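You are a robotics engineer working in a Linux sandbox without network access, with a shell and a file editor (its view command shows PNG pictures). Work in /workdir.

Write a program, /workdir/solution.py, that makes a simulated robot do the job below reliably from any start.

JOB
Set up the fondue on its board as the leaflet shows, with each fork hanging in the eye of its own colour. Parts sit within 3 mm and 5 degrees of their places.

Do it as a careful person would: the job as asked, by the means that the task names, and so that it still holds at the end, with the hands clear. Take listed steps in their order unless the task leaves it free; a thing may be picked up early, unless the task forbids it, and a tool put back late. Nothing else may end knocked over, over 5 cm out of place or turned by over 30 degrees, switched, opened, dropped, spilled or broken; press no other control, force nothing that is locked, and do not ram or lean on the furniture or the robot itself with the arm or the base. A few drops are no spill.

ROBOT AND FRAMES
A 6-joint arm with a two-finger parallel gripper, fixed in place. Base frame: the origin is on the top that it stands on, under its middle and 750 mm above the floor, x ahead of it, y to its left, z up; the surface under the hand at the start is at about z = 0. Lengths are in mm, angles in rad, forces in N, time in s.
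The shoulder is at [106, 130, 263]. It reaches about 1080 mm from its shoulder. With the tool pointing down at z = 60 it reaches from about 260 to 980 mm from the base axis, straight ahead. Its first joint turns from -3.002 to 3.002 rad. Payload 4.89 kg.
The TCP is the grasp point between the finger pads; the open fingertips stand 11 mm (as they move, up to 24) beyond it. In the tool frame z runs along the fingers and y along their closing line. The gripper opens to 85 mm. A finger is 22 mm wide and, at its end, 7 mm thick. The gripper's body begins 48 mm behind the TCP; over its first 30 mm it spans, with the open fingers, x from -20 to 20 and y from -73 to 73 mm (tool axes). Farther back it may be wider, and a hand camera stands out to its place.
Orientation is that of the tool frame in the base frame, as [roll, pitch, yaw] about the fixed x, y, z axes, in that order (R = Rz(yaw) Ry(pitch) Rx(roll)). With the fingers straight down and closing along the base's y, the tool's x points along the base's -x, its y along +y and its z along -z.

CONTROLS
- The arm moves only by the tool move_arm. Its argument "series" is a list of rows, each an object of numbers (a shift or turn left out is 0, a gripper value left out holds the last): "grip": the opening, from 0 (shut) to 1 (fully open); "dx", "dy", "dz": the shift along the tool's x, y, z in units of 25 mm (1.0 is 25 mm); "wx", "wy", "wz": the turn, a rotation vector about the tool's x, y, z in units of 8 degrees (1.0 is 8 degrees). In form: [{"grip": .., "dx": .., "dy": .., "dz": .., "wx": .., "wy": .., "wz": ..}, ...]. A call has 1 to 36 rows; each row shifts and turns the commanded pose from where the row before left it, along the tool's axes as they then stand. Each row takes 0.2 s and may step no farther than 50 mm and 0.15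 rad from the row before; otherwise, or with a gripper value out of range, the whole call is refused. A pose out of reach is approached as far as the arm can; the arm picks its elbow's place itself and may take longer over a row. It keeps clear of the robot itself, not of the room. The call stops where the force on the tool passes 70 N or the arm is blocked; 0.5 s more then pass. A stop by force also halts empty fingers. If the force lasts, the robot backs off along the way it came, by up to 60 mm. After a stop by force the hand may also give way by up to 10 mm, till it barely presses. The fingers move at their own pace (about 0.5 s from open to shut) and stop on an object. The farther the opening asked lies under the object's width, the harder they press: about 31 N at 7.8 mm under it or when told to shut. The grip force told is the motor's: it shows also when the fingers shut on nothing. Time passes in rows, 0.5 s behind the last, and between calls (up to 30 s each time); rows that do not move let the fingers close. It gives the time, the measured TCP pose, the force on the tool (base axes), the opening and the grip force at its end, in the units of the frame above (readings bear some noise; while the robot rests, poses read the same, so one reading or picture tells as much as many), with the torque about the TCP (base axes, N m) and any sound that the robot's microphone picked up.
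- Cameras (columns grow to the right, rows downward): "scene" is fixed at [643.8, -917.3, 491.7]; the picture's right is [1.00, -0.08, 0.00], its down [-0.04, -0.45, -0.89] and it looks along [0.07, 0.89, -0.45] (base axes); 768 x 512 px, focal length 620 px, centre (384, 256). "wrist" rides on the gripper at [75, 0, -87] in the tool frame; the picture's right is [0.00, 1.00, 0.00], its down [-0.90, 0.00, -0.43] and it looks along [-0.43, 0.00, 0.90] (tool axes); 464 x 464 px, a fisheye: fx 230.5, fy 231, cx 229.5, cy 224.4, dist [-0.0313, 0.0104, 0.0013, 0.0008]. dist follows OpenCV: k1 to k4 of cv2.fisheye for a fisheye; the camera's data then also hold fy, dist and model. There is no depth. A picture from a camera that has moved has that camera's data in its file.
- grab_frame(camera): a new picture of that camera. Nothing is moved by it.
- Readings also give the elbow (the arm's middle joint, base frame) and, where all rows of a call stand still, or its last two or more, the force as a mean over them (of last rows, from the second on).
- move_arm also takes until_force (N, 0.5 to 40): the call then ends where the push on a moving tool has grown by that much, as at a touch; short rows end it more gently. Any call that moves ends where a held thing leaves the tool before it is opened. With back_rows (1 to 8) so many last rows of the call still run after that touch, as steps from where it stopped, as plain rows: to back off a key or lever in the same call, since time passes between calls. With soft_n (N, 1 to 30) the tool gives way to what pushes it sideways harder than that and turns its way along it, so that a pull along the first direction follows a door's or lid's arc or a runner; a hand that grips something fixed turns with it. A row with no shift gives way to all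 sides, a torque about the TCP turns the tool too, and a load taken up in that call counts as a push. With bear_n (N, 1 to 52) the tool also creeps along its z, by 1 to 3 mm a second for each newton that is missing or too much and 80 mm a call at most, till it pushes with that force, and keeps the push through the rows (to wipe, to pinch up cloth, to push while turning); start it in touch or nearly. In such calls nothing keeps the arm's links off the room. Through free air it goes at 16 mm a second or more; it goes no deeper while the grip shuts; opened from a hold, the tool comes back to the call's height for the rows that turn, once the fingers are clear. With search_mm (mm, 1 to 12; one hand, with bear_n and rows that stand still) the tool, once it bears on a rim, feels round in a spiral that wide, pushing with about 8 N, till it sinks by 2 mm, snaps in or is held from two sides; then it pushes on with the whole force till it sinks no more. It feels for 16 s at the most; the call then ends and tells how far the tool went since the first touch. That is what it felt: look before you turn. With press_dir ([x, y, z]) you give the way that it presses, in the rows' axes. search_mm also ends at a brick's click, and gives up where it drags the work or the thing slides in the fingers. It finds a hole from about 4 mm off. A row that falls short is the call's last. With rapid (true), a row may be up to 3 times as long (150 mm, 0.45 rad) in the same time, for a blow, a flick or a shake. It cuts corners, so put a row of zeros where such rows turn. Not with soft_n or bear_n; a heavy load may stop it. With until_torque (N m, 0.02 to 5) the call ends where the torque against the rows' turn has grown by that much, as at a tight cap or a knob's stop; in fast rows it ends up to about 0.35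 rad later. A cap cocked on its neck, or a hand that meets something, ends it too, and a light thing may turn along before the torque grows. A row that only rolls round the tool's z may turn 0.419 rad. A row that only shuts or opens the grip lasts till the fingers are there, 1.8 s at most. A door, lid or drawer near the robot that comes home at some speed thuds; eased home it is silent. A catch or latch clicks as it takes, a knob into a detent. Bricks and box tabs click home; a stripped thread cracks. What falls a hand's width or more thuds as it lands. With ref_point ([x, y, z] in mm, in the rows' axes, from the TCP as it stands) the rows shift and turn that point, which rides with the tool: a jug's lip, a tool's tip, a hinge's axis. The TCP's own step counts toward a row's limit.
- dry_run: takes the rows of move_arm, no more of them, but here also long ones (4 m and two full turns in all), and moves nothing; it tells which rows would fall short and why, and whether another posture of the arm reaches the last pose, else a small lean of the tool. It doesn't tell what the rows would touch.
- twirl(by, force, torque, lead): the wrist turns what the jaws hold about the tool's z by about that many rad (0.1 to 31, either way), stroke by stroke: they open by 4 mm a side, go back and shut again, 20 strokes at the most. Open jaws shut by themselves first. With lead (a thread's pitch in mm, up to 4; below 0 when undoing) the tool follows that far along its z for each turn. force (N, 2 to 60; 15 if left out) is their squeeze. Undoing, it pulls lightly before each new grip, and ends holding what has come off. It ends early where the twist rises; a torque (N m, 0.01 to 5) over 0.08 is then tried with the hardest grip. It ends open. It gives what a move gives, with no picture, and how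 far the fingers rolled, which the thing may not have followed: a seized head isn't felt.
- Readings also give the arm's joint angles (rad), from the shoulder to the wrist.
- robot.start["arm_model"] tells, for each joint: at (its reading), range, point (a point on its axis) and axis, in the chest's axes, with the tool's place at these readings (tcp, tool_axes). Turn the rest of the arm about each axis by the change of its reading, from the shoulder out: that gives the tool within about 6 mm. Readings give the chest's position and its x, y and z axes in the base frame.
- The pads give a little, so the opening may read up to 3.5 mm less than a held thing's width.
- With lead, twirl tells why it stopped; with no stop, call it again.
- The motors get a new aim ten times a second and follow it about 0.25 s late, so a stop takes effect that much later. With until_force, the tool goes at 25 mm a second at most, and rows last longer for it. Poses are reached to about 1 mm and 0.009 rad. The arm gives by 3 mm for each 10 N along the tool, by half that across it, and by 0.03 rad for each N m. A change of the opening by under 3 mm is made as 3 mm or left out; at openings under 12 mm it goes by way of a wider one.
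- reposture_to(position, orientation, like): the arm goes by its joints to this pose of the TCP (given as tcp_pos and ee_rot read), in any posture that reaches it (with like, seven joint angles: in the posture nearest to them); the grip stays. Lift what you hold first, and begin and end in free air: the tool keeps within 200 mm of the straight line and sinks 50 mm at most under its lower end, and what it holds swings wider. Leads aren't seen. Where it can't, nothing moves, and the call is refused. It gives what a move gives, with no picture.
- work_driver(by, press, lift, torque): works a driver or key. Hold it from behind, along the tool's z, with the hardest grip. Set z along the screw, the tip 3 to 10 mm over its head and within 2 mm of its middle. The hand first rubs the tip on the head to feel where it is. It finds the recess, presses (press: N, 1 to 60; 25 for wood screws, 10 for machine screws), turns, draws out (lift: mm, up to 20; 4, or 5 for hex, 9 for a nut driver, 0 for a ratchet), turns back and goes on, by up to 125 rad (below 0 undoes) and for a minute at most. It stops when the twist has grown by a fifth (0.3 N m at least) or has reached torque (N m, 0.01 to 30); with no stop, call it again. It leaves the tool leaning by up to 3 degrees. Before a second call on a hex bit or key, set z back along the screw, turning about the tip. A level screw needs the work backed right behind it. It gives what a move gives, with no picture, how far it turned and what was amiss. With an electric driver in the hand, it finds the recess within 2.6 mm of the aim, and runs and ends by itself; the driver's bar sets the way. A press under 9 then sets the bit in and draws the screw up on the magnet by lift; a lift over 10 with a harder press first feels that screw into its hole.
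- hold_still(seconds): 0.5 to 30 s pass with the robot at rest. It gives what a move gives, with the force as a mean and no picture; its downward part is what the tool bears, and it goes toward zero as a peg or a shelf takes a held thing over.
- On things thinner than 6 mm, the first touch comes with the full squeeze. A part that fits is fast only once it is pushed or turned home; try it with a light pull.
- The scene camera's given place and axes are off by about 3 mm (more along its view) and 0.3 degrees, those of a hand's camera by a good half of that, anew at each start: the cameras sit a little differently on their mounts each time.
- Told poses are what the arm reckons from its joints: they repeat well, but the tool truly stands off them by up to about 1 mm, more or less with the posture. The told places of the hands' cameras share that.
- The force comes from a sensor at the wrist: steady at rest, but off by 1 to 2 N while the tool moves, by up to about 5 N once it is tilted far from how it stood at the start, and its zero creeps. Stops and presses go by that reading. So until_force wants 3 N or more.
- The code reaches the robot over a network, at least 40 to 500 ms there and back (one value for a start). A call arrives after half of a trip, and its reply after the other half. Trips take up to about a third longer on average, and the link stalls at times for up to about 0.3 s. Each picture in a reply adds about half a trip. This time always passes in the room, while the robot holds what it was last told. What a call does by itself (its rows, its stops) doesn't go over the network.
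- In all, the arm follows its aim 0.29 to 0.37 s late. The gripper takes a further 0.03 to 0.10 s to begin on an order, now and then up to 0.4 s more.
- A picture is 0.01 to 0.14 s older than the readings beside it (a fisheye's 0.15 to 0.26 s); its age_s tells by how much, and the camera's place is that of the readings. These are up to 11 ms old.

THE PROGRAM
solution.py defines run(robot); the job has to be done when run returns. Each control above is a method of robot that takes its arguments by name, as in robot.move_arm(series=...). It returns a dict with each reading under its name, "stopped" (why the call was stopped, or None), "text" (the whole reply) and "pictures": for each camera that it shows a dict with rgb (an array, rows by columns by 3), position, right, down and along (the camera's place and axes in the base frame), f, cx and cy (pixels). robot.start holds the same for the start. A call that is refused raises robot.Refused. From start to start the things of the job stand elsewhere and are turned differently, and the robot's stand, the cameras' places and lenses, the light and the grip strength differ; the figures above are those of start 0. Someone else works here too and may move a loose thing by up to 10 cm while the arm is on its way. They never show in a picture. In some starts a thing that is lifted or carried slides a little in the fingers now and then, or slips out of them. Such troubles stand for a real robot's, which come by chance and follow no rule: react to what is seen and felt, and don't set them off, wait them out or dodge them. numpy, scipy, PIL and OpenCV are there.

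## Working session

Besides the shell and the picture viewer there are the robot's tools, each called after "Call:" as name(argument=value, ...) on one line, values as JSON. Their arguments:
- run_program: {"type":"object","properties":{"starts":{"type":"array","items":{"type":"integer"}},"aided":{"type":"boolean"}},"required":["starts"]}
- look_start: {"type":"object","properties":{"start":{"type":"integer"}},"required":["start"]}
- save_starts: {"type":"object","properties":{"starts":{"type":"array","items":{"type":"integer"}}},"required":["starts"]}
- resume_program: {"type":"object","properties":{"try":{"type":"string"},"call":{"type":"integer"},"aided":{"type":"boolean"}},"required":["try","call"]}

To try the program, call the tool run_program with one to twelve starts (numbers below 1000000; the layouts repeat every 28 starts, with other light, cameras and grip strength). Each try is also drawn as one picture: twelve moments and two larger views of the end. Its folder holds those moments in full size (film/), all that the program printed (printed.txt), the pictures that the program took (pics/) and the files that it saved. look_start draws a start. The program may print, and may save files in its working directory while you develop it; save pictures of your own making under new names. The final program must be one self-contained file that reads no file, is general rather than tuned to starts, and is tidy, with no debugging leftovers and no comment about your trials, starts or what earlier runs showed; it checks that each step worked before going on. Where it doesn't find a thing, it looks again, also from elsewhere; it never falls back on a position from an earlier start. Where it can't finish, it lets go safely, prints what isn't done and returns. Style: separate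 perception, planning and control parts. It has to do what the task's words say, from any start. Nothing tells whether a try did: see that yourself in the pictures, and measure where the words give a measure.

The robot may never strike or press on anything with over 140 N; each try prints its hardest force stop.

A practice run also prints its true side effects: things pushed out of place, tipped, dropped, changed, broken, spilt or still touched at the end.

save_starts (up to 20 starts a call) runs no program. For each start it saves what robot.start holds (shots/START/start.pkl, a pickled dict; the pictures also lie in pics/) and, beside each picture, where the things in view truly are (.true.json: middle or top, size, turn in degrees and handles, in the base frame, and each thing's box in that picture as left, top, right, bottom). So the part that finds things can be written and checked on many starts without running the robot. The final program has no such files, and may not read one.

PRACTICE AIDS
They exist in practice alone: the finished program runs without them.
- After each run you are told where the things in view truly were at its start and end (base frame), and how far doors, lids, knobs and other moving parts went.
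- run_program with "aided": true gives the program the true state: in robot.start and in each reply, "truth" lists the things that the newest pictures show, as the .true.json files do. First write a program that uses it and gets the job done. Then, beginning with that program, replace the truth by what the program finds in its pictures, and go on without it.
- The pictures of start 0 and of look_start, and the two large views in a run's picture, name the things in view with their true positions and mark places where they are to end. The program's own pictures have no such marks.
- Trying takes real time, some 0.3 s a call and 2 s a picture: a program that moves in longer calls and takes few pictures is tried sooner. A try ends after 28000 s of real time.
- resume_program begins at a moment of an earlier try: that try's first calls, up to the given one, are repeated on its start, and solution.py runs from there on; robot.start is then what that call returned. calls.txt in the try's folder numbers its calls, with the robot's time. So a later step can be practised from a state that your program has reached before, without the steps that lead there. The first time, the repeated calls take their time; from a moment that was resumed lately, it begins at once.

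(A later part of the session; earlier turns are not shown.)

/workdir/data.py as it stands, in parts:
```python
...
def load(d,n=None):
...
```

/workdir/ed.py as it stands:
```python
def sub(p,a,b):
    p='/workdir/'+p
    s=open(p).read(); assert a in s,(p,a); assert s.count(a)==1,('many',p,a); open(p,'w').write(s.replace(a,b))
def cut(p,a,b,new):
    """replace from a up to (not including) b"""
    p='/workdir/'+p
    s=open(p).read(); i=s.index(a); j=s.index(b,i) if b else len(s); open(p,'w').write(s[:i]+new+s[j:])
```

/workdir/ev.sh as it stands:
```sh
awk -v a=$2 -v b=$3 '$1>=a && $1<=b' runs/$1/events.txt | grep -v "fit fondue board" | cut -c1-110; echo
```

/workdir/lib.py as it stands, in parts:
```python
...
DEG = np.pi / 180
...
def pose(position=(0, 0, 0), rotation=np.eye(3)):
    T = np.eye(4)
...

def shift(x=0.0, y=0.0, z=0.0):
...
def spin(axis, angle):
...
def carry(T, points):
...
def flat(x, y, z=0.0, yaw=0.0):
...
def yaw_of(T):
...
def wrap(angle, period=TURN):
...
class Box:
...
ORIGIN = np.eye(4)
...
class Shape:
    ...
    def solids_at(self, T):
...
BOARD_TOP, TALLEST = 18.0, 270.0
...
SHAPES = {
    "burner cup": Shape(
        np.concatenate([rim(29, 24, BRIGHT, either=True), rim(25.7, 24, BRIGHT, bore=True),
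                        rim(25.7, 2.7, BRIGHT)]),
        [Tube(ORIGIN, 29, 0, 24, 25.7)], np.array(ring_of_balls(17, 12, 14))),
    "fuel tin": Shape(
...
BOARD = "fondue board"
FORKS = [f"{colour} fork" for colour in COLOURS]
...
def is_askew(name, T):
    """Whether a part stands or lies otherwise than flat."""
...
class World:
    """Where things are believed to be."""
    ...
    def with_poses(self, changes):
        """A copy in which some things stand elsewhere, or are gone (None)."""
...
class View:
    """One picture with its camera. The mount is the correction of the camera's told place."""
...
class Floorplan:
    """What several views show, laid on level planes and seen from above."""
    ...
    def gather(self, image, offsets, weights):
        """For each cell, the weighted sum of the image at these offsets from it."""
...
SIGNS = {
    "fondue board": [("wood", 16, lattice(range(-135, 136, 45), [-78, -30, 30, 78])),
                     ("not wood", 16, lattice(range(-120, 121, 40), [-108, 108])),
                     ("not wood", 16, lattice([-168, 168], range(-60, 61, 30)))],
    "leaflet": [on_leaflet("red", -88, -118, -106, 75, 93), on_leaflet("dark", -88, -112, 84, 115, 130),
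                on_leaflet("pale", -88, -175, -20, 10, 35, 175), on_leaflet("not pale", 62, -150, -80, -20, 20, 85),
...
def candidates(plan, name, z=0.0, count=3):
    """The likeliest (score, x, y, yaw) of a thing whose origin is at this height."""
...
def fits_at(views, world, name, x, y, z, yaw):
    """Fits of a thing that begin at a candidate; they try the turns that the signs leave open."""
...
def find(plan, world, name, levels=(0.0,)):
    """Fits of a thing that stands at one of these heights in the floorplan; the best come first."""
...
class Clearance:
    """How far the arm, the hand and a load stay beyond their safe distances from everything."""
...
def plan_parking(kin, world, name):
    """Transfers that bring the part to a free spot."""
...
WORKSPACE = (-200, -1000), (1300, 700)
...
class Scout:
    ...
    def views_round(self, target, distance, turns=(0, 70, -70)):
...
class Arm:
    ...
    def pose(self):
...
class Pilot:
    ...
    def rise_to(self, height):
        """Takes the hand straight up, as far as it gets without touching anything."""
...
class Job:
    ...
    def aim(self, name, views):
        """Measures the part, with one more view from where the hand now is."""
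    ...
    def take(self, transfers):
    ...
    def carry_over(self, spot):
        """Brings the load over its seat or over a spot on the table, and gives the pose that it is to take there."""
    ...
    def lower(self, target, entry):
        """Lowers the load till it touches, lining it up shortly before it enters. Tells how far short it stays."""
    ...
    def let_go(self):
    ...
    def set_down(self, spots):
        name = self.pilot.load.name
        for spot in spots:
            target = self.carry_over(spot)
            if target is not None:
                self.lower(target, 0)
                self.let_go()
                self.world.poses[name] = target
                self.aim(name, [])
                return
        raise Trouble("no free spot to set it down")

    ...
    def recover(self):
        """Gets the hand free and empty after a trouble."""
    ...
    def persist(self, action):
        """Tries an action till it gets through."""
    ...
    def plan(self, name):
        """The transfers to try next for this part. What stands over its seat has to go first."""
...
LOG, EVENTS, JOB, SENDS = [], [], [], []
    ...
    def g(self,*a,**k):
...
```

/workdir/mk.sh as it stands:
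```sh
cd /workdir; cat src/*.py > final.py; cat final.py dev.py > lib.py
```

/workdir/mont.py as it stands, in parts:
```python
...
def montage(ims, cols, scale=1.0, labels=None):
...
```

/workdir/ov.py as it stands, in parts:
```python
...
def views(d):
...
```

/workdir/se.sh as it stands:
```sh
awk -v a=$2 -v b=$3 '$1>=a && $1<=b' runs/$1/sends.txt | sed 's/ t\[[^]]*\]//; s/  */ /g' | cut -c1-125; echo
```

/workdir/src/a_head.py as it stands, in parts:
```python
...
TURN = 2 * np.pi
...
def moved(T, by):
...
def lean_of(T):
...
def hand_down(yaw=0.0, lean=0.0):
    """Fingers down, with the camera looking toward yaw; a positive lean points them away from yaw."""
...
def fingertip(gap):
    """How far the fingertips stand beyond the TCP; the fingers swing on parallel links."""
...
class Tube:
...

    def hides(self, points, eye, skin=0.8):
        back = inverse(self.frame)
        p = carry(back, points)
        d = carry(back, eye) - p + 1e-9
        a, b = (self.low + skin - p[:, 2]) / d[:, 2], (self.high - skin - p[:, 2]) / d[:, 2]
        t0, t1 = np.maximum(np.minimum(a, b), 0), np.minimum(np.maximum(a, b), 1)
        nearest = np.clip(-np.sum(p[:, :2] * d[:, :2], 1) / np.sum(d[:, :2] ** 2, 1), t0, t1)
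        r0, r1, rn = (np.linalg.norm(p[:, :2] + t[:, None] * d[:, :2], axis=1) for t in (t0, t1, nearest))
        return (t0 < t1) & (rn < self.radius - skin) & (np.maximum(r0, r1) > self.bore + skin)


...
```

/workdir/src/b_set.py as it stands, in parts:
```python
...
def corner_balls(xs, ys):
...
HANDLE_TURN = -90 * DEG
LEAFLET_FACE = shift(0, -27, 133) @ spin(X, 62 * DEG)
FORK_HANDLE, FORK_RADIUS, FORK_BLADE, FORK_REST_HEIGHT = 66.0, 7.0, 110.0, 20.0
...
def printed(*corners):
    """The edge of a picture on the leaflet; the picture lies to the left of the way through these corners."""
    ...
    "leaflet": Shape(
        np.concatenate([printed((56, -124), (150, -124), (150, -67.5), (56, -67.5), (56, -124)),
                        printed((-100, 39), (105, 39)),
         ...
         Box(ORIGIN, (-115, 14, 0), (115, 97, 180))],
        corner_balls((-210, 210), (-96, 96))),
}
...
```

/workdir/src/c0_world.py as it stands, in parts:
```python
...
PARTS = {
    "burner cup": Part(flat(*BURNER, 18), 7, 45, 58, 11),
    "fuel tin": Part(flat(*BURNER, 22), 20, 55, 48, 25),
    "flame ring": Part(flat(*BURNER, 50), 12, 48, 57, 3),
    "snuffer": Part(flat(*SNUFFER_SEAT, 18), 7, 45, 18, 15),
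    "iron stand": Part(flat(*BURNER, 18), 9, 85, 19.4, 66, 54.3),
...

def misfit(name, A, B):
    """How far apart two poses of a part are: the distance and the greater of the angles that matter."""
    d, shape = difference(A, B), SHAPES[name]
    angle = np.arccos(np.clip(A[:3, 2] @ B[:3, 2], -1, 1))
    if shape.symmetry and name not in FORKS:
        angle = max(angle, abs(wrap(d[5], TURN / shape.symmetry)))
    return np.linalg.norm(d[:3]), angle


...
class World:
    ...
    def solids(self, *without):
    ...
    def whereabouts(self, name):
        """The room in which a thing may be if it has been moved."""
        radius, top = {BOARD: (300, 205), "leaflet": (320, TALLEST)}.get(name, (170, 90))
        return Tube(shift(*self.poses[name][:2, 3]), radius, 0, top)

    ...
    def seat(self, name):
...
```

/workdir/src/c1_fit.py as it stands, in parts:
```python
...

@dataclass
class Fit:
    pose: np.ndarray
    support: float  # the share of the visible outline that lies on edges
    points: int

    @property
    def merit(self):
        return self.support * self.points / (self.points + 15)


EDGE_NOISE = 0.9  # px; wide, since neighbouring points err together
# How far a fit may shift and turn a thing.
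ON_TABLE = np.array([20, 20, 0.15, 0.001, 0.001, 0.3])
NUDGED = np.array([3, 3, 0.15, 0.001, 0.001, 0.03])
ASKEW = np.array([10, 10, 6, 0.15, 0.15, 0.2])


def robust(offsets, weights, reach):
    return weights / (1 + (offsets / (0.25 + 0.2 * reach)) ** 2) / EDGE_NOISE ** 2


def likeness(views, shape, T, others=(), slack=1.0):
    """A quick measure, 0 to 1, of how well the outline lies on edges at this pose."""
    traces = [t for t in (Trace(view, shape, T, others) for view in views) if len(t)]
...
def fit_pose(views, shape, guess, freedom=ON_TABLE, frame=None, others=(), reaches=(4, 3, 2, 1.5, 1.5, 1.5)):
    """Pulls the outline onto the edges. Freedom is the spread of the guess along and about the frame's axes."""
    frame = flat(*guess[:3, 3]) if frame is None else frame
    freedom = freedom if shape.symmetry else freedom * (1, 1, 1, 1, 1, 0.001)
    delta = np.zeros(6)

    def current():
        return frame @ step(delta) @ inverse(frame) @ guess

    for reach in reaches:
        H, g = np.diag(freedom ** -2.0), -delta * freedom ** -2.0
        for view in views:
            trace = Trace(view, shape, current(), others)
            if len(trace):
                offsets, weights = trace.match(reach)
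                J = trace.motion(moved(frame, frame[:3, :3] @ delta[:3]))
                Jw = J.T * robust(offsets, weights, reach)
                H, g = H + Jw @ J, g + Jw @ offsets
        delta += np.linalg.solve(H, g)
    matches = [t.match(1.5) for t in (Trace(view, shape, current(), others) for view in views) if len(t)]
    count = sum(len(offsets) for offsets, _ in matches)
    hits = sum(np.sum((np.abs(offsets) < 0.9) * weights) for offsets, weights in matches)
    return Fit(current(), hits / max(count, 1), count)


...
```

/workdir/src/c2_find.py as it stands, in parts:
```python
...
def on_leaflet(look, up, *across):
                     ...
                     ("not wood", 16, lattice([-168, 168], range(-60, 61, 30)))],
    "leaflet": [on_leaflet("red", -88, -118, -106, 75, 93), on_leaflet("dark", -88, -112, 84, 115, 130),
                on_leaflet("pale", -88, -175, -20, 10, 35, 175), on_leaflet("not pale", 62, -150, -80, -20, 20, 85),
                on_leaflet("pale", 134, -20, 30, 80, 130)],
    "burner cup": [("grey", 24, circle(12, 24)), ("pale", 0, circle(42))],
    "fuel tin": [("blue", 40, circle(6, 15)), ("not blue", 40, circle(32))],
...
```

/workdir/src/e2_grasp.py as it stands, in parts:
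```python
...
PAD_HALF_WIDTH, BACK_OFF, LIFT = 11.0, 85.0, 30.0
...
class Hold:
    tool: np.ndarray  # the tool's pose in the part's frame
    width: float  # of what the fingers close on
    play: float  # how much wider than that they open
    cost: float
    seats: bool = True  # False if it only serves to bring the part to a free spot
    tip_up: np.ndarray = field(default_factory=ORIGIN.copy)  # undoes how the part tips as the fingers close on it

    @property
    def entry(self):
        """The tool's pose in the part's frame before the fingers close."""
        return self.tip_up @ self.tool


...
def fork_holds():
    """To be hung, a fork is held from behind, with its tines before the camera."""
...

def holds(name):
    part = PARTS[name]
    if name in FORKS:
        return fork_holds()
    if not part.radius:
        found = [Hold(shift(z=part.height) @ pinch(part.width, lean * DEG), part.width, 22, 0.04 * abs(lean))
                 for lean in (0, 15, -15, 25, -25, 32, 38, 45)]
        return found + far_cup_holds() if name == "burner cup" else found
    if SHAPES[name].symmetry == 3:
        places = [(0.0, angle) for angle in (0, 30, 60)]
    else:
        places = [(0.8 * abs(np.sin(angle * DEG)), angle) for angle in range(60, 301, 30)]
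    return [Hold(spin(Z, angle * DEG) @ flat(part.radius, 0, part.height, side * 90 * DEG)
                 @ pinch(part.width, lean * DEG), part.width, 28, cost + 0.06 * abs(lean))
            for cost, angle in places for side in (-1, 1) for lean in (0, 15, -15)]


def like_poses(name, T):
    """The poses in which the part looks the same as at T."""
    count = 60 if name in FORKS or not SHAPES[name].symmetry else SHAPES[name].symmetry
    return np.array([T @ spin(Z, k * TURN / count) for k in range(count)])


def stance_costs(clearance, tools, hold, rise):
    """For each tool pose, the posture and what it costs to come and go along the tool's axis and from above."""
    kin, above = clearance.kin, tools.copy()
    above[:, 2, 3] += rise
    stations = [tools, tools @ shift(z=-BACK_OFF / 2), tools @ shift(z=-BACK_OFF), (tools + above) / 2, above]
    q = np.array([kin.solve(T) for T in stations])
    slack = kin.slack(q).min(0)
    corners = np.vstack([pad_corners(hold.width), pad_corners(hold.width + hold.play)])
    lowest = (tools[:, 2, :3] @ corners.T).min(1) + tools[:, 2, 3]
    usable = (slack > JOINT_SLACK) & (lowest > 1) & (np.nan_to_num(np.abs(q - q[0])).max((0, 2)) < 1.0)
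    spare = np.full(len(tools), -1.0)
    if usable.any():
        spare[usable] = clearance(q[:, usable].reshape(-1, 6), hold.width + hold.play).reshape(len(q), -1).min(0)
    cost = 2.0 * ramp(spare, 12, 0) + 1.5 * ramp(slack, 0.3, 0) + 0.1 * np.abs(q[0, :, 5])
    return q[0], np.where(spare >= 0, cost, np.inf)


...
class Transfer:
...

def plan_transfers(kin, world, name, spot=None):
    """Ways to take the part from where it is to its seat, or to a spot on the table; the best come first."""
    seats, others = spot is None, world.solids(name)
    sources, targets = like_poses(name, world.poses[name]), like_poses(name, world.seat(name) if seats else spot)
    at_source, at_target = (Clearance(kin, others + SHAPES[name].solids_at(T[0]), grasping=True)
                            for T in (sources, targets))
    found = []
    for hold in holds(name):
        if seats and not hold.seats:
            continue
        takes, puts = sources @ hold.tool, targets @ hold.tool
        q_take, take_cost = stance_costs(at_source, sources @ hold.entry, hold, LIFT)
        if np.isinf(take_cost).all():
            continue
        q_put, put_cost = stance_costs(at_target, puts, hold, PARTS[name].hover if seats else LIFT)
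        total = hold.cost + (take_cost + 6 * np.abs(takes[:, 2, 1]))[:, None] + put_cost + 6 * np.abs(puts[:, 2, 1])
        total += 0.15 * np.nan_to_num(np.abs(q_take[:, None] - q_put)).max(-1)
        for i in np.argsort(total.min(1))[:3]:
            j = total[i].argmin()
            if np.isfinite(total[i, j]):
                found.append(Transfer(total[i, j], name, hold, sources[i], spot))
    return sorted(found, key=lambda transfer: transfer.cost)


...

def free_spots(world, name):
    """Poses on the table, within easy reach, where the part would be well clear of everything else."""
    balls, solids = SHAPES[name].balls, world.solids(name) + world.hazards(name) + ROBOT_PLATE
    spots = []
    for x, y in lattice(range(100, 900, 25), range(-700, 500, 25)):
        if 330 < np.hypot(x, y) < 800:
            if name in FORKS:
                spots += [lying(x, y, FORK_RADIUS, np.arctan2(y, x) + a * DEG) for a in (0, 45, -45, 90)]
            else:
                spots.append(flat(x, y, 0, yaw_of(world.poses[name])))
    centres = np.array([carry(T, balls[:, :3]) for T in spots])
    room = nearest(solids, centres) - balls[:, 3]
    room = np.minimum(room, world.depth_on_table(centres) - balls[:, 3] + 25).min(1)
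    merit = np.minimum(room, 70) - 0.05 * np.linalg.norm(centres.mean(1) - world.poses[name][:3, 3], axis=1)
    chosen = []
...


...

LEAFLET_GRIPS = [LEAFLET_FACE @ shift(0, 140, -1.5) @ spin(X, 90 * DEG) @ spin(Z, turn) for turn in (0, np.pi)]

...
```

```bash
cd /workdir; cp -r src src_v18; python - <<'E'
from ed import *
sub('src/b_set.py','LEAFLET_FACE = shift(0, -27, 133) @ spin(X, 62 * DEG)','LEAFLET_FACE = shift(0, -23.8, 131.2) @ spin(X, 60.25 * DEG)')
cut('src/b_set.py','        np.concatenate([printed((56, -124)','        corner_balls((-210, 210)','''        np.concatenate([printed((54, -122.5), (147.3, -122.5), (147.3, -66.7), (54, -66.7), (54, -122.5)),
                        printed((-166.6, 95.3), (-199.5, 70.6), (-132.9, 45.5), (-104.3, 67.3)),
                        printed((-130.5, -95.2), (-151.3, -109.1), (-82.1, -134.8), (-52.8, -113.4)),
                        printed((-100, 37.2), (98.3, 37.6)), printed((102.2, 68.5), (169, 43.5), (196.5, 64.9))]),
        [Box(LEAFLET_FACE, (-211, -151, -5), (211, 152, 0)), Box(ORIGIN, (-210, -90, 0), (210, 97, 3)),
         Box(ORIGIN, (-115, 14, 0), (115, 97, 180))],
''')
sub('src/e2_grasp.py','shift(0, 140, -1.5)','shift(0, 140, -2)')
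E
sh mk.sh; cat > t31.py <<'E'
from ov import *
import glob
for d in sorted(glob.glob('runs/01[5678]_start*')):
    L,_=pickle.load(open(f'{d}/views.pkl','rb'))
    tt=[t for l in L[:9] for t in l['truth'] or [] if t['name']=='leaflet']
    if not tt: continue
    t=tt[0]; T=flat(*t['centre'][:2],0,t['yaw']*DEG); V=[View(l['pic'],l['tool'],l['gap'],np.eye(4)) for l in L[:9]]
    w=World(); plan=Floorplan(V,*WORKSPACE,5); c=candidates(plan,'leaflet',0,3); F=find(plan,w,'leaflet'); f=F[0]
    rival=max([g.merit for g in F if np.linalg.norm((g.pose-T)[:2,3])>15]+[0])
    print(d[-2:],f'{c[0][0]:.2f}/{c[1][0]:.2f} m {f.merit:.2f}/{rival:.2f}',(f.pose-T)[:2,3].round(1),round(wrap(yaw_of(f.pose)-yaw_of(T))/DEG,1),flush=True)
E
python t31.py | paste - - 
```

```text
44 0.15/0.09 m 0.71/0.11 [ 0.3 -1.9] 0.0	47 0.14/0.11 m 0.45/0.10 [ 3.1 -1. ] -1.0
55 0.24/0.10 m 0.25/0.09 [ 6.7 -6.3] -4.0	56 0.16/0.11 m 0.28/0.12 [-2.5  2.2] -3.0
47 0.14/0.11 m 0.46/0.10 [ 3.1 -1.1] -1.0	57 0.39/0.13 m 0.67/0.12 [-0.7 -2.7] -1.0
59 0.23/0.13 m 0.43/0.09 [-0.  -2.1] -1.0	60 0.17/0.10 m 0.35/0.15 [ 2.3 -2.1] -2.0
61 0.18/0.13 m 0.65/0.08 [ 0.9 -1.6] -0.0	63 0.20/0.09 m 0.14/0.14 [ 34.3 -77.7] 156.0
64 0.30/0.11 m 0.38/0.13 [-1.8 -2.9] -2.0	65 0.21/0.12 m 0.68/0.12 [-0.6 -0.7] -1.0
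65 0.22/0.12 m 0.69/0.12 [-0.5 -0.7] -1.0	66 0.37/0.15 m 0.76/0.05 [ 2.6 -2.7] 0.0
67 0.13/0.08 m 0.34/0.07 [ 3.4 -2.2] -3.0	68 0.37/0.13 m 0.36/0.11 [-0.2 -6.4] -3.0
69 0.15/0.12 m 0.31/0.11 [2.4 2.2] -4.0	70 0.26/0.13 m 0.77/0.11 [-1.1 -0.3] -0.0
71 0.18/0.10 m 0.27/0.16 [ 2.4 -4.2] -3.0	72 0.14/0.09 m 0.86/0.10 [-0.7 -0.7] -0.0
66 0.37/0.15 m 0.73/0.08 [ 2.6 -2.8] 0.0	73 0.16/0.08 m 0.27/0.10 [-2.  -6.7] -4.0
74 0.36/0.15 m 0.41/0.06 [ 2.3 -5. ] -2.0	76 0.39/0.09 m 0.34/0.13 [-3.7 -3. ] -1.0
77 0.21/0.13 m 0.29/0.13 [ 0.7 -4.4] -2.0	78 0.28/0.10 m 0.37/0.13 [ 0.7 -4.2] -2.0
79 0.17/0.11 m 0.31/0.09 [ 6.3 -1.7] -3.0	80 0.15/0.09 m 0.28/0.13 [-0.3  6.9] -4.0
81 0.18/0.12 m 0.18/0.18 [139.6  92.7] -111.0	82 0.18/0.09 m 0.31/0.10 [ 4.6 -5.3] -4.0
```

```bash
cd /workdir; python - <<'E'
from ed import *
sub('src/b_set.py','corner_balls((-210, 210), (-96, 96))),','corner_balls((-210, 210), (-96, 96)), 1),')
cut('src/c2_find.py','    "leaflet": [on_leaflet("red"','    "burner cup": [("grey"','''    "leaflet": [on_leaflet("red", -81, -123, -114, -105, 73, 91), on_leaflet("wood", -108, -122, -70, 103, 127),
                on_leaflet("pale", -95, -178, -25, 0, 25, 178), on_leaflet("wood", 56, -140, -85, -25, 20, 78, 163),
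                on_leaflet("pale", 8, -185, -105, -10, 85, 190)],
''')
E
sh mk.sh; python t31.py | paste - - 
```

```text
44 0.16/0.12 m 0.71/0.17 [ 0.3 -1.9] 0.0	47 0.13/0.09 m 0.62/0.12 [ 2.5 -0.3] -0.3
55 0.40/0.11 m 0.78/0.09 [ 1.6 -2.8] 0.4	56 0.24/0.08 m 0.90/0.11 [-0.6 -1.4] -0.3
47 0.13/0.09 m 0.62/0.09 [ 2.7 -0.4] -0.3	57 0.41/0.08 m 0.80/0.18 [-1.3 -2.8] -0.4
59 0.27/0.07 m 0.62/0.19 [-0.7 -0.2] 0.2	60 0.38/0.11 m 0.85/0.35 [-0.6 -0.1] -0.0
61 0.18/0.07 m 0.66/0.12 [ 1.1 -1.4] -0.3	63 0.42/0.11 m 0.90/0.14 [ 0.5 -0.6] -0.6
64 0.31/0.06 m 0.67/0.13 [-2.2 -0.4] -0.2	65 0.20/0.10 m 0.85/0.16 [-0.9 -0.1] -0.4
65 0.20/0.10 m 0.85/0.16 [-0.8 -0.2] -0.4	66 0.36/0.06 m 0.75/0.10 [ 2.6 -2.6] 0.2
67 0.37/0.13 m 0.88/0.20 [-0.5  1.3] -0.1	68 0.39/0.07 m 0.86/0.11 [-0.9 -1.8] -0.3
69 0.40/0.08 m 0.66/0.13 [ 0.8 -4.4] -0.2	70 0.35/0.06 m 0.78/0.11 [-0.9 -0.4] -0.2
71 0.37/0.07 m 0.90/0.18 [-2.9 -2.2] 0.3	72 0.15/0.11 m 0.85/0.16 [-0.5 -0.8] -0.2
66 0.35/0.06 m 0.74/0.11 [ 2.5 -2.6] 0.2	73 0.43/0.12 m 0.89/0.15 [-2.3 -1.1] -0.3
74 0.39/0.06 m 0.84/0.12 [ 1.4 -2. ] -0.3	76 0.41/0.09 m 0.62/0.11 [-3.1 -1. ] 0.3
77 0.23/0.06 m 0.79/0.17 [ 0.3 -0.3] 0.5	78 0.43/0.09 m 0.92/0.13 [ 0.3 -1.4] -0.4
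79 0.32/0.08 m 0.91/0.12 [0.5 0.8] 0.4	80 0.38/0.11 m 0.73/0.14 [-1.6 -0.7] 0.3
81 0.37/0.09 m 0.92/0.15 [-2.3 -1.2] 0.4	82 0.42/0.08 m 0.92/0.15 [-1.7 -1.5] 0.2
```

```bash
cd /workdir; ls -d runs/*start* | wc -l; for f in runs/*/events.txt; do d=$(dirname $f); grep -h "left the tool" $d/sends.txt 2>/dev/null | sed 's/ t\[[^]]*\]//; s/  */ /g; s/off\[[^]]*\]//; s/f\[[^]]*\]//' | cut -c1-62 | while read l; do i=$(echo $l | cut -d' ' -f1); echo "${d#runs/} $l $(awk -v a=$i '$1==a' $f | grep TROUBLE | cut -d' ' -f4-5 | head -1)"; done; done; grep -h "slipped" runs/*/events.txt | wc -l
```

```text
60
015_start44 59 368.1 n18 p[ 221.4 -327. 129.4]  24.8  gap 0.0 27.4 stopped pot lid:
016_start47 23 206.9 n25 p[ 445.1 -450.9 146.3]  4.0  gap 0.0 30.0 stopped burner cup:
016_start59 78 436.9 n5 p[ 250.5 -134.5 79.5]  0.0  gap 0.0 23.0 stopped i pot lid:
016_start60 17 113.2 n27 p[598.4 -66.6 101.6]  0.4  gap 0.0 28.9 stopped i burner cup:
016_start63 58 349.6 n25 p[853.7 308.3 240.5]  82.5  gap 0.0 33.0 stopped fondue pot:
016_start64 30 204.7 n12 p[ 413.6 -329.4 115.2]  15.9  gap 0.0 15.8 stoppe fuel tin:
016_start64 41 272.2 n5 p[ 455.1 -387.4 52.4]  0.1  gap 5.5 0.7 stopped in flame ring:
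018_start74 32 272.4 n18 p[ 778.9 -238. 208.6]  2.6  gap 0.0 34.3 stopped iron stand:
1
```

```bash
cd /workdir; sh ev.sh 015_start44 59 64 | head -8; sh se.sh 015_start44 59 59 | head -5;  sh ev.sh 016_start63 58 63 | head -8; sh se.sh 016_start63 58 58 | head -6; sh ev.sh 016_start64 30 35 | head -6; sh se.sh 016_start64 30 30 | head -5; grep -n "left the tool" runs/016_start63/sends.txt | cut -c100-400; grep -n "left the tool" runs/016_start64/sends.txt | cut -c100-400;  grep -n "left the tool" runs/018_start74/sends.txt | cut -c100-400
```

```text
59 365s watch_load pot lid  err -0.9,0.6,0.9 tilt 0
59 368s STOP stopped in row 4: the held thing left the tool; the commanded pose is now the measured one at [ 2
59 368s TROUBLE pot lid: stopped in row 4: the held thing left the tool; the commanded pose is now the measure
61 381s search pot lid  err 0.4,0.7,0.7 tilt 0
61 381s recover pot lid  err 0.4,0.7,0.7 tilt 0
61 384s approach  pot lid cost 0.5 lean 0 w 25.5 seat
62 386s fit pot lid 0.94/111 err 0.3,0.5,0.8 tilt 0
62 386s fit pot lid 0.94/111 err 0.3,0.5,0.8 tilt 0
59 368.1 n18 p[ 221.4 -327. 129.4] off[-195.5 97.1 -121.4] 24.8 f[-0.5 -0.1 -0.9] gap 0.0 27.4 stopped in row 4: the held thi
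59 372.0 n5 p[ 221.6 -327.5 171.9] off[ 0. -0.3 0.5] 0.0 f[-0.8 -0.8 -1.4] gap 0.0 26.7 
59 375.1 n10 p[ 189.7 -309.1 178.1] off[-0.2 0.8 -0. ] 0.2 f[ 0.3 -1. -1.3] gap 85.1 0.2 

58 346s watch_load fondue pot  SLIDE 1.5 err 0.9,1.2,1.5 tilt 1
58 350s STOP stopped in row 6: the held thing left the tool; the commanded pose is now the measured one at [85
58 350s TROUBLE fondue pot: stopped in row 6: the held thing left the tool; the commanded pose is now the meas
60 362s search fondue pot  err -0.3,0.1,0.2 tilt 0 cpu 9
60 362s recover fondue pot  err -0.3,0.1,0.2 tilt 0 cpu 10
60 377s approach  fondue pot cost 1.2 lean 0 w 6 seat
61 378s fit fondue pot 0.89/141 err -0.2,0.7,0.4 tilt 0
61 378s fit fondue pot 0.89/141 err -0.2,0.7,0.4 tilt 0
58 349.6 n25 p[853.7 308.3 240.5] off[128.9 239.9 29.2] 82.5 f[-0.1 -0.4 0.2] gap 0.0 33.0 stopped in row 6: the held thing l
58 353.4 n5 p[853.5 308.4 282.6] off[-0.2 -0. 0.3] 0.0 f[ 0.2 -0.2 0.2] gap 0.0 33.1 
58 356.0 n8 p[810. 171.2 295.4] off[-0.5 -0.1 -0.5] 0.3 f[0.1 0.4 0. ] gap 85.0 0.1 

30 202s watch_load fuel tin  err 0.6,-0.9,0.7 tilt 0
30 205s STOP stopped in row 5: the held thing left the tool; the commanded pose is now the measured one at [ 4
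30 205s TROUBLE fuel tin: stopped in row 5: the held thing left the tool; the commanded pose is now the measur
32 218s search fuel tin  err 0.7,-1.0,0.0 tilt 0
32 218s recover fuel tin  err 0.7,-1.0,0.0 tilt 0
32 222s approach  fuel tin cost 0.1 lean 0 w 48 seat
30 204.7 n12 p[ 413.6 -329.4 115.2] off[ -75.6 -156.2 -8.5] 15.9 f[-1.3 -0.2 0.1] gap 0.0 15.8 stopped in row 5: the held thi
30 208.8 n5 p[ 413.7 -329.1 157.7] off[0.3 0.3 0.5] 0.0 f[-0.3 -0.6 -0.7] gap 0.0 16.1 
30 211.6 n8 p[ 379.5 -325. 177.9] off[ 0.5 -0. -0.2] 0.3 f[-0.1 -0.3 -0.7] gap 85.2 0.1 

03] gap 0.0 33.0 stopped in row 6: the held thing left the tool; the commanded pose is now the measured one
.2, 0.0] gap 0.0 15.8 stopped in row 5: the held thing left the tool; the commanded pose is now the measured one
01] gap 5.5 0.7 stopped in row 5: the held thing left the tool; the commanded pose is now the measured one
01, -0.01] gap 0.0 34.3 stopped in row 5: the held thing left the tool; the commanded pose is now the measured one
```

```bash
cd /workdir; python - <<'E'
from ed import *
sub('src/a_head.py','''    def hides(self, points, eye, skin=0.8):''','''    def bottom(self):
        rise = self.frame[2, 2]
        return self.frame[2, 3] + min(self.low * rise, self.high * rise) - self.radius * np.sin(lean_of(self.frame))

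    def hides(self, points, eye, skin=0.8):''')
sub('src/c0_world.py','''def misfit(name, A, B):''','''@dataclass
class Toppling:
    """How a part may come to rest after a fall, and where it is then taken."""
    tilts: tuple  # about its x axis, in degrees
    width: float
    height: float  # of the hold, in the part's frame


TOPPLING = {"burner cup": Toppling((90, 180), 58, 12), "fuel tin": Toppling((88, 180), 45, 19),
            "flame ring": Toppling((90, 180), 56, 8), "snuffer": Toppling((118,), 40.6, 4),
            "iron stand": Toppling((67, 180), 19.4, 80)}


def tilted(name, tilt):
    """The pose of a part that touches the table, tilted by so many degrees about its x axis."""
    T = spin(X, tilt * DEG)
    return moved(T, -Z * min(solid.bottom() for solid in SHAPES[name].solids_at(T)))


def is_toppled(name, T):
    return name in TOPPLING and lean_of(T) > 40 * DEG


def misfit(name, A, B):''')
sub('src/c0_world.py','''{BOARD: (300, 205), "leaflet": (320, TALLEST)}.get(name, (170, 90))''','''{BOARD: (300, 205), "leaflet": (320, TALLEST), "iron stand": (190, 125)}.get(name, (170, 90))''')
sub('src/c1_fit.py','''    freedom = freedom if shape.symmetry else freedom * (1, 1, 1, 1, 1, 0.001)''','''    if not shape.symmetry and abs(guess[2, 2]) > 0.8:
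        freedom = freedom * (1, 1, 1, 1, 1, 0.001)''')
sub('src/e2_grasp.py','''# undoes how the part tips as the fingers close on it
''','''# undoes how the part tips as the fingers close on it
    release: np.ndarray = field(default_factory=ORIGIN.copy)  # how the part is tilted when it is let go
''')
sub('src/e2_grasp.py','''def holds(name):
    part = PARTS[name]
    if name in FORKS:
        return fork_holds()
''','''def righting_holds(name):
    """A toppled part is swung up about the fingers' closing line, and drops onto its foot from a small tilt.

    A part that lies upside down is first put on its side."""
    radius, width, height = PARTS[name].radius, TOPPLING[name].width, TOPPLING[name].height
    swings = [*product((30, 45, 60, 75), (0,) if radius else (0, 15, 30)), *product((120, 135, 150), (90,))]
    return [Hold(shift(x, 0, height) @ spin(X, -lean * DEG) @ hand_down(side * 90 * DEG)
                 @ shift(z=reach - fingertip(width)), width, 24, 0.03 * tilt + 0.15 * (9 - reach), False,
                 release=tilted(name, tilt))
            for (lean, tilt), x, side, reach in product(swings, {radius, -radius}, (-1, 1), (9, 4, -1))]


def holds(name, T):
    part = PARTS[name]
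    if name in FORKS:
        return fork_holds()
    if is_toppled(name, T):
        return righting_holds(name)
''')
cut('src/e2_grasp.py','def like_poses(name, T):','def stance_costs','''def like_poses(name, T, on_table=False):
    """The poses in which the part looks the same as at T, or, on the table, takes up the same room."""
    symmetry = SHAPES[name].symmetry
    count = 60 if name in FORKS or not symmetry or (on_table and symmetry > 1) else symmetry
    return np.array([T @ spin(Z, k * TURN / count) for k in range(count)])


''')
cut('src/e2_grasp.py','def plan_transfers(kin','def free_spots','''def target_costs(kin, world, name, hold, spot):
    """The poses in which the part can be let go in its seat or at a spot, with the arm's postures and their costs."""
    targets = like_poses(name, world.seat(name) if spot is None else spot, spot is not None) @ hold.release
    clearance = Clearance(kin, world.solids(name), grasping=True)
    puts = targets @ hold.tool
    q, cost = stance_costs(clearance, puts, hold, PARTS[name].hover if spot is None else LIFT)
    return targets, q, cost + 6 * np.abs(puts[:, 2, 1])


def plan_transfers(kin, world, name, spot=None):
    """Ways to take the part from where it is to its seat, or to a spot on the table; the best come first."""
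    sources, found = like_poses(name, world.poses[name]), []
    clearance = Clearance(kin, world.solids(), grasping=True)
    for hold in holds(name, world.poses[name]):
        if spot is None and not hold.seats:
            continue
        q_take, take_cost = stance_costs(clearance, sources @ hold.entry, hold, LIFT)
        if np.isinf(take_cost).all():
            continue
        _, q_put, put_cost = target_costs(kin, world, name, hold, spot)
        total = hold.cost + (take_cost + 6 * np.abs((sources @ hold.tool)[:, 2, 1]))[:, None] + put_cost
        total += 0.15 * np.nan_to_num(np.abs(q_take[:, None] - q_put)).max(-1)
        best = total.min(1)
        found += [Transfer(best[i], name, hold, sources[i], spot) for i in np.argsort(best)[:3] if np.isfinite(best[i])]
    return sorted(found, key=lambda transfer: transfer.cost)


def plan_targets(kin, world, name, hold, spot, q_now):
    """The poses in which a part that is in the hand can be seated or set down; the best come first."""
    targets, q, cost = target_costs(kin, world, name, hold, spot)
    cost = cost + 0.15 * np.nan_to_num(np.abs(q - q_now)).max(-1)
    return [targets[i] for i in np.argsort(cost) if np.isfinite(cost[i])]


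''')
E
grep -n "holds(" src/*.py dev.py t6.py
```

```text
src/e2_grasp.py:37:def far_cup_holds():
src/e2_grasp.py:45:def fork_holds():
src/e2_grasp.py:57:def righting_holds(name):
src/e2_grasp.py:69:def holds(name, T):
src/e2_grasp.py:72:        return fork_holds()
src/e2_grasp.py:74:        return righting_holds(name)
src/e2_grasp.py:78:        return found + far_cup_holds() if name == "burner cup" else found
src/e2_grasp.py:134:    for hold in holds(name, world.poses[name]):
```

```bash
cd /workdir; python - <<'E'
from ed import *
sub('src/e2_grasp.py','''    targets = like_poses(name, world.seat(name) if spot is None else spot, spot is not None) @ hold.release
    clearance = Clearance(kin, world.solids(name), grasping=True)
''','''    place = world.seat(name) if spot is None else spot
    targets = like_poses(name, place, spot is not None) @ hold.release
    clearance = Clearance(kin, world.with_poses({name: place}).solids(), grasping=True)
''')
cut('src/c0_world.py','def tilted(name','def is_toppled','''def tilted(name, tilt):
    """The pose of a part that touches the table at the origin, tilted by so many degrees about its x axis."""
    T, shape = spin(X, tilt * DEG), SHAPES[name]
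    x, y, _ = carry(T, shape.balls[:, :3]).mean(0)
    return moved(T, (-x, -y, -min(solid.bottom() for solid in shape.solids_at(T))))


''')
sub('src/g_job.py','''        name = self.pilot.load.name
        for spot in spots:
            target = self.carry_over(spot)
            if target is not None:
                self.lower(target, 0)
                self.let_go()
                self.world.poses[name] = target
                self.aim(name, [])
                return''','''        name = self.pilot.load.name
        for spot in spots:
            target = self.carry_over(spot)
            if target is not None:
                self.lower(target, 0)
                self.let_go()
                self.world.poses[name] = target
                if not is_askew(name, target):
                    self.aim(name, [])
                return''')
E
cat > scen.py <<'E'


def topple(job, name, tilt=90, hs=None):
    global holds
    keep = holds
    if hs is None:
        hs = [Hold(h.tool, h.width, h.play, 0, False, h.tip_up, tilted(name, tilt) @ spin(Z, -yaw_of(h.tool) + s * 90 * DEG)) for h in keep(name, ORIGIN)[:8] for s in (-1, 1) if abs(h.tool[2, 2]) < 0.8]
    holds = lambda n, T: hs
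    try:
        tr = plan_parking(job.kin, job.world, name)
        print('topple', name, len(tr))
        if not tr: return
        t = job.take(tr); job.set_down([t.spot])
    finally: holds = keep
    p = job.world.poses[name][:3, 3] * (1, 1, 0)
    job.pilot.rise_to(140); i = len(LOG)
    job.scout.views_round(p + 30 * Z, 260, (35, -35, 100, -100, 0))
    print(name, i, len(LOG), p, [(t['centre'], t['yaw'], t['tilt']) for t in LOG[-1]['truth'] if t['name'] == name])
    job.world.doubts.discard(name)
def scenario(self):
    self.persist(self.scout.survey)
    for name in ('fuel tin', 'snuffer', 'flame ring', 'burner cup'):
        try: topple(self, name)
        except Trouble as t: print(name, t); self.recover()
Job.assemble = scenario
E
sh mk.sh; cat lib.py scen.py > solution.py; N=11 timeout 500 python t6.py 2 5 19
```

```text
2 cup 1.4/25 red->450,-350 0.3/25 yellow->450,-325 0.8/25s green->450,-350 0.3/25 blue->450,-325 0.3/25 16s
5 cup 0.2/0 red->525,-400 0.3/25 yellow->525,-400 0.3/25 green->525,-425 0.3/25 blue->525,-400 0.3/25 15s
19 LEAF[ 30. -18.] inf 2.8 cup 2.8/28w red->450,-600 0.4/25 yellow->375,-575 1.6/25s blue->450,-600 0.4/25 18s
```

Call:
run_program(starts=[86,89,92], aided=true)

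```text
start 86: the program ran to its end; ended at 155 s after 93 calls; force stops 0; side effects: fondue tin is still touched; picture: runs/019_start86/film.png
truly, at the start (base frame, mm): fondue board middle [469.0, -140.0, 68.0], turned 1.0 degrees; burner cup middle [1019.0, -290.0, 12.0], turned -113.0 degrees; fuel tin middle [579.0, -337.0, 20.0], turned -60.0 degrees; flame ring middle [432.0, -385.0, 8.0], turned 2.0 degrees; snuffer middle [868.0, -360.0, 16.0], turned -119.0 degrees; iron stand middle [741.0, -348.0, 43.0], turned -71.0 degrees; fondue pot middle [850.0, -136.0, 36.0], turned 103.0 degrees; pot lid middle [207.0, -82.0, 20.0], turned 13.0 degrees; fondue fork middle [140.0, -392.0, 20.0], turned -99.0 degrees; fondue fork middle [146.0, -356.0, 20.0], turned -99.0 degrees; fondue fork middle [151.0, -321.0, 20.0], turned -99.0 degrees; fondue fork middle [157.0, -285.0, 20.0], turned -99.0 degrees; leaflet middle [583.0, 123.0, 133.0], turned -4.0 degrees
truly, at the end (base frame, mm): fondue board middle [469.0, -140.0, 68.0], turned 1.0 degrees; burner cup middle [1019.0, -290.0, 12.0], turned -113.0 degrees; fuel tin middle [579.0, -337.0, 50.0], turned -60.0 degrees; flame ring middle [432.0, -385.0, 8.0], turned 2.0 degrees; snuffer middle [868.0, -360.0, 16.0], turned -119.0 degrees; iron stand middle [741.0, -348.0, 43.0], turned -71.0 degrees; fondue pot middle [850.0, -136.0, 36.0], turned 103.0 degrees; pot lid middle [207.0, -82.0, 20.0], turned 13.0 degrees; fondue fork middle [140.0, -392.0, 20.0], turned -99.0 degrees; fondue fork middle [146.0, -356.0, 20.0], turned -99.0 degrees; fondue fork middle [151.0, -321.0, 20.0], turned -99.0 degrees; fondue fork middle [157.0, -285.0, 20.0], turned -99.0 degrees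; fork rest middle [146.0, -338.0, 12.0], turned 171.0 degrees
topple fuel tin 6
fuel tin no free spot to set it down
e "solution.py", line 1939, in set_down
    raise Trouble("no free spot to set it down")
<run_path>.Trouble: no free spot to set it down

During handling of the above exception, another exception occurred:

Traceback (most recent call last):
  File "solution.py", line 2209, in run
    try: _run(robot)
         ~~~~^^^^^^^
  File "solution.py", line 2100, in run
    job.assemble()
    ~~~~~~~~~~~~^^
  File "solution.py", line 2235, in scenario
    except Trouble as t: print(name, t); self.recover()
                                         ~~~~~~~~~~~~^^
  File "solution.py", line 2154, in g
    r=f(self,*a,**k)
  File "solution.py", line 1981, in recover
    self.set_down(free_spots(world, load.name))
    ~~~~~~~~~~~~~^^^^^^^^^^^^^^^^^^^^^^^^^^^^^^
  File "solution.py", line 1939, in set_down
    raise Trouble("no free spot to set it down")
<run_path>.Trouble: no free spot to set it down

start 89: the program ran to its end; ended at 267 s after 172 calls; force stops 0; side effects: fondue tin is still touched; picture: runs/019_start89/film.png
truly, at the start (base frame, mm): fondue board middle [497.0, -220.0, 68.0], turned 4.0 degrees; burner cup middle [830.0, -404.0, 12.0], turned 153.0 degrees; fuel tin middle [373.0, -395.0, 20.0], turned -34.0 degrees; flame ring middle [461.0, -393.0, 8.0], turned 86.0 degrees; snuffer middle [560.0, -407.0, 16.0], turned -81.0 degrees; iron stand middle [695.0, -436.0, 43.0], turned -174.0 degrees; fondue pot middle [804.0, -195.0, 36.0], turned -90.0 degrees; pot lid middle [226.0, -200.0, 20.0], turned 1.0 degrees; fondue fork middle [127.0, -437.0, 20.0], turned -104.0 degrees; fondue fork middle [136.0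, -402.0, 20.0], turned -104.0 degrees; fondue fork middle [145.0, -367.0, 20.0], turned -104.0 degrees; fondue fork middle [154.0, -332.0, 20.0], turned -104.0 degrees; leaflet middle [532.0, 48.0, 133.0], turned 0.0 degrees
truly, at the end (base frame, mm): fondue board middle [573.0, -250.0, 68.0], turned 3.0 degrees; burner cup middle [830.0, -404.0, 12.0], turned 153.0 degrees; fuel tin middle [373.0, -396.0, 50.0], turned -34.0 degrees; flame ring middle [461.0, -393.0, 8.0], turned 86.0 degrees; snuffer middle [560.0, -407.0, 16.0], turned -81.0 degrees; iron stand middle [695.0, -436.0, 43.0], turned -174.0 degrees; fondue pot middle [804.0, -195.0, 36.0], turned -90.0 degrees; pot lid middle [226.0, -200.0, 20.0], turned 1.0 degrees; fondue fork middle [127.0, -437.0, 20.0], turned -104.0 degrees; fondue fork middle [136.0, -402.0, 20.0], turned -104.0 degrees; fondue fork middle [145.0, -367.0, 20.0], turned -104.0 degrees; fondue fork middle [154.0, -332.0, 20.0], turned -104.0 degrees; fork rest middle [139.0, -384.0, 12.0], turned 166.0 degrees
topple fuel tin 6
fuel tin no free spot to set it down
e "solution.py", line 1939, in set_down
    raise Trouble("no free spot to set it down")
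<run_path>.Trouble: no free spot to set it down

During handling of the above exception, another exception occurred:

Traceback (most recent call last):
  File "solution.py", line 2209, in run
    try: _run(robot)
         ~~~~^^^^^^^
  File "solution.py", line 2100, in run
    job.assemble()
    ~~~~~~~~~~~~^^
  File "solution.py", line 2235, in scenario
    except Trouble as t: print(name, t); self.recover()
                                         ~~~~~~~~~~~~^^
  File "solution.py", line 2154, in g
    r=f(self,*a,**k)
  File "solution.py", line 1981, in recover
    self.set_down(free_spots(world, load.name))
    ~~~~~~~~~~~~~^^^^^^^^^^^^^^^^^^^^^^^^^^^^^^
  File "solution.py", line 1939, in set_down
    raise Trouble("no free spot to set it down")
<run_path>.Trouble: no free spot to set it down

9 ?fondue board

start 92: the program ran to its end; ended at 621 s after 440 calls; force stops 0; side effects: fondue tin is still touched; picture: runs/019_start92/film.png
truly, at the start (base frame, mm): fondue board middle [492.0, -157.0, 68.0], turned -8.0 degrees; burner cup middle [873.0, -319.0, 12.0], turned 155.0 degrees; fuel tin middle [356.0, -395.0, 20.0], turned 80.0 degrees; flame ring middle [455.0, -388.0, 8.0], turned -85.0 degrees; snuffer middle [525.0, -315.0, 16.0], turned 72.0 degrees; iron stand middle [706.0, -363.0, 43.0], turned -2.0 degrees; fondue pot middle [815.0, -141.0, 36.0], turned 84.0 degrees; pot lid middle [222.0, -135.0, 20.0], turned -79.0 degrees; fondue fork middle [221.0, -397.0, 20.0], turned -89.0 degrees; fondue fork middle [221.0, -361.0, 20.0], turned -89.0 degrees; fondue fork middle [220.0, -325.0, 20.0], turned -89.0 degrees; fondue fork middle [220.0, -289.0, 20.0], turned -89.0 degrees; leaflet middle [678.0,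 112.0, 133.0], turned -2.0 degrees
truly, at the end (base frame, mm): fondue board middle [492.0, -157.0, 68.0], turned -8.0 degrees; burner cup middle [873.0, -319.0, 12.0], turned 155.0 degrees; fuel tin middle [356.0, -394.0, 50.0], turned 80.0 degrees; flame ring middle [455.0, -388.0, 8.0], turned -85.0 degrees; snuffer middle [525.0, -315.0, 16.0], turned 72.0 degrees; iron stand middle [706.0, -363.0, 43.0], turned -2.0 degrees; fondue pot middle [815.0, -141.0, 36.0], turned 84.0 degrees; pot lid middle [222.0, -135.0, 20.0], turned -79.0 degrees; fondue fork middle [221.0, -397.0, 20.0], turned -89.0 degrees; fondue fork middle [221.0, -361.0, 20.0], turned -89.0 degrees; fondue fork middle [220.0, -325.0, 20.0], turned -89.0 degrees; fondue fork middle [220.0, -289.0, 20.0], turned -89.0 degrees; fork rest middle [219.0, -343.0, 12.0], turned -179.0 degrees
topple fuel tin 6
fuel tin no free spot to set it down
e "solution.py", line 1939, in set_down
    raise Trouble("no free spot to set it down")
<run_path>.Trouble: no free spot to set it down

During handling of the above exception, another exception occurred:

Traceback (most recent call last):
  File "solution.py", line 2209, in run
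    try: _run(robot)
         ~~~~^^^^^^^
  File "solution.py", line 2100, in run
    job.assemble()
    ~~~~~~~~~~~~^^
  File "solution.py", line 2235, in scenario
    except Trouble as t: print(name, t); self.recover()
                                         ~~~~~~~~~~~~^^
  File "solution.py", line 2154, in g
    r=f(self,*a,**k)
  File "solution.py", line 1981, in recover
    self.set_down(free_spots(world, load.name))
    ~~~~~~~~~~~~~^^^^^^^^^^^^^^^^^^^^^^^^^^^^^^
  File "solution.py", line 1939, in set_down
    raise Trouble("no free spot to set it down")
<run_path>.Trouble: no free spot to set it down

22 burner cup: the board or the leaflet is nowhere to be seen | 45 burner cup: the board or the leaflet is nowhere to be seen | 68 burner cup: the board or the leaflet is nowhere to be seen
```

```bash
cd /workdir; head -12 runs/019_start92/events.txt | cut -c1-120; python - <<'E'
from ov import *
L,_=pickle.load(open('runs/019_start92/views.pkl','rb'))
V=[View(l['pic'],l['tool'],l['gap'],np.eye(4)) for l in L[:9]]
ims=[l['pic']['rgb'][...,::-1].copy() for l in L[0:6]]
cv2.imwrite('v/a.png',montage(ims,3,0.9,range(6)))
w=World(); plan=Floorplan(V,*WORKSPACE,5)
for n,T in (('leaflet',flat(678,112,0,-2*DEG)),(BOARD,flat(492,-157,0,-8*DEG))):
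    for c in candidates(plan,n,0,5):
        f=max(fits_at(V,w,n,c[1],c[2],0,c[3]),key=lambda f:f.merit)
        print(n,np.round(c[:3],3),round(c[3]/DEG),f'{f.merit:.2f}',f.points,f.pose[:2,3],round(yaw_of(f.pose)/DEG))
    f=fits_at(V,w,n,*T[:3,3],yaw_of(T))[0]; print('true',f.merit,f.points)
    i,j=((T[:2,3]-plan.low)/5).round().astype(int)
    for look,h,pts in SIGNS[n]:
        print(look,plan.gather(plan.look(look.split()[-1],h),pts@T[:2,:2].T,np.full(len(pts),1/len(pts)))[j,i].round(2),end='; ')
    print()
E
```

```text
10 53s identify fondue board True err 5.3,-1.6,0.9 tilt 0
12 65s identify leaflet False
20 106s identify fondue board True err 4.4,-3.4,0.6 tilt 0
22 119s identify leaflet False
22 119s TROUBLE burner cup: the board or the leaflet is nowhere to be seen doubts set()
22 121s recover  
33 171s identify fondue board True err 5.4,-1.5,0.8 tilt 0
35 183s identify leaflet False
43 225s identify fondue board True err 5.1,-1.3,0.6 tilt 0
45 237s identify leaflet False
45 237s TROUBLE burner cup: the board or the leaflet is nowhere to be seen doubts set()
45 239s recover  
leaflet [  0.21 675.   110.  ] 356 0.26 447 [673.9  111.69] -4
leaflet [   0.06   50.   -415.  ] 180 0.09 239 [  47.75 -416.04] -180
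leaflet [   0.06   95.   -470.  ] 212 0.08 291 [  95.76 -472.49] -147
leaflet [  0.05 515.   -75.  ] 224 0.07 471 [516.7  -74.78] -135
leaflet [   0.05  285.   -260.  ] 256 0.06 346 [ 284.95 -257.8 ] -105
true 0.32486437019865927 443
red 0.64; wood 0.54; pale 1.0; wood 0.66; pale 0.97; 
fondue board [   0.81  485.   -155.  ] 172 0.35 2305 [ 486.75 -156.17] -8
fondue board [   0.47  475.   -120.  ] 20 0.05 2298 [ 476.53 -121.19] 20
fondue board [   0.46  440.   -150.  ] 168 0.06 2123 [ 443.03 -150.21] 169
fondue board [   0.45  490.   -190.  ] 8 0.05 2159 [ 491.49 -189.84] -173
fondue board [   0.42  420.   -210.  ] 76 0.15 1966 [ 416.75 -209.81] -102
true 0.35538317328148855 2307
wood 0.85; not wood 0.0; not wood 0.0; 
```

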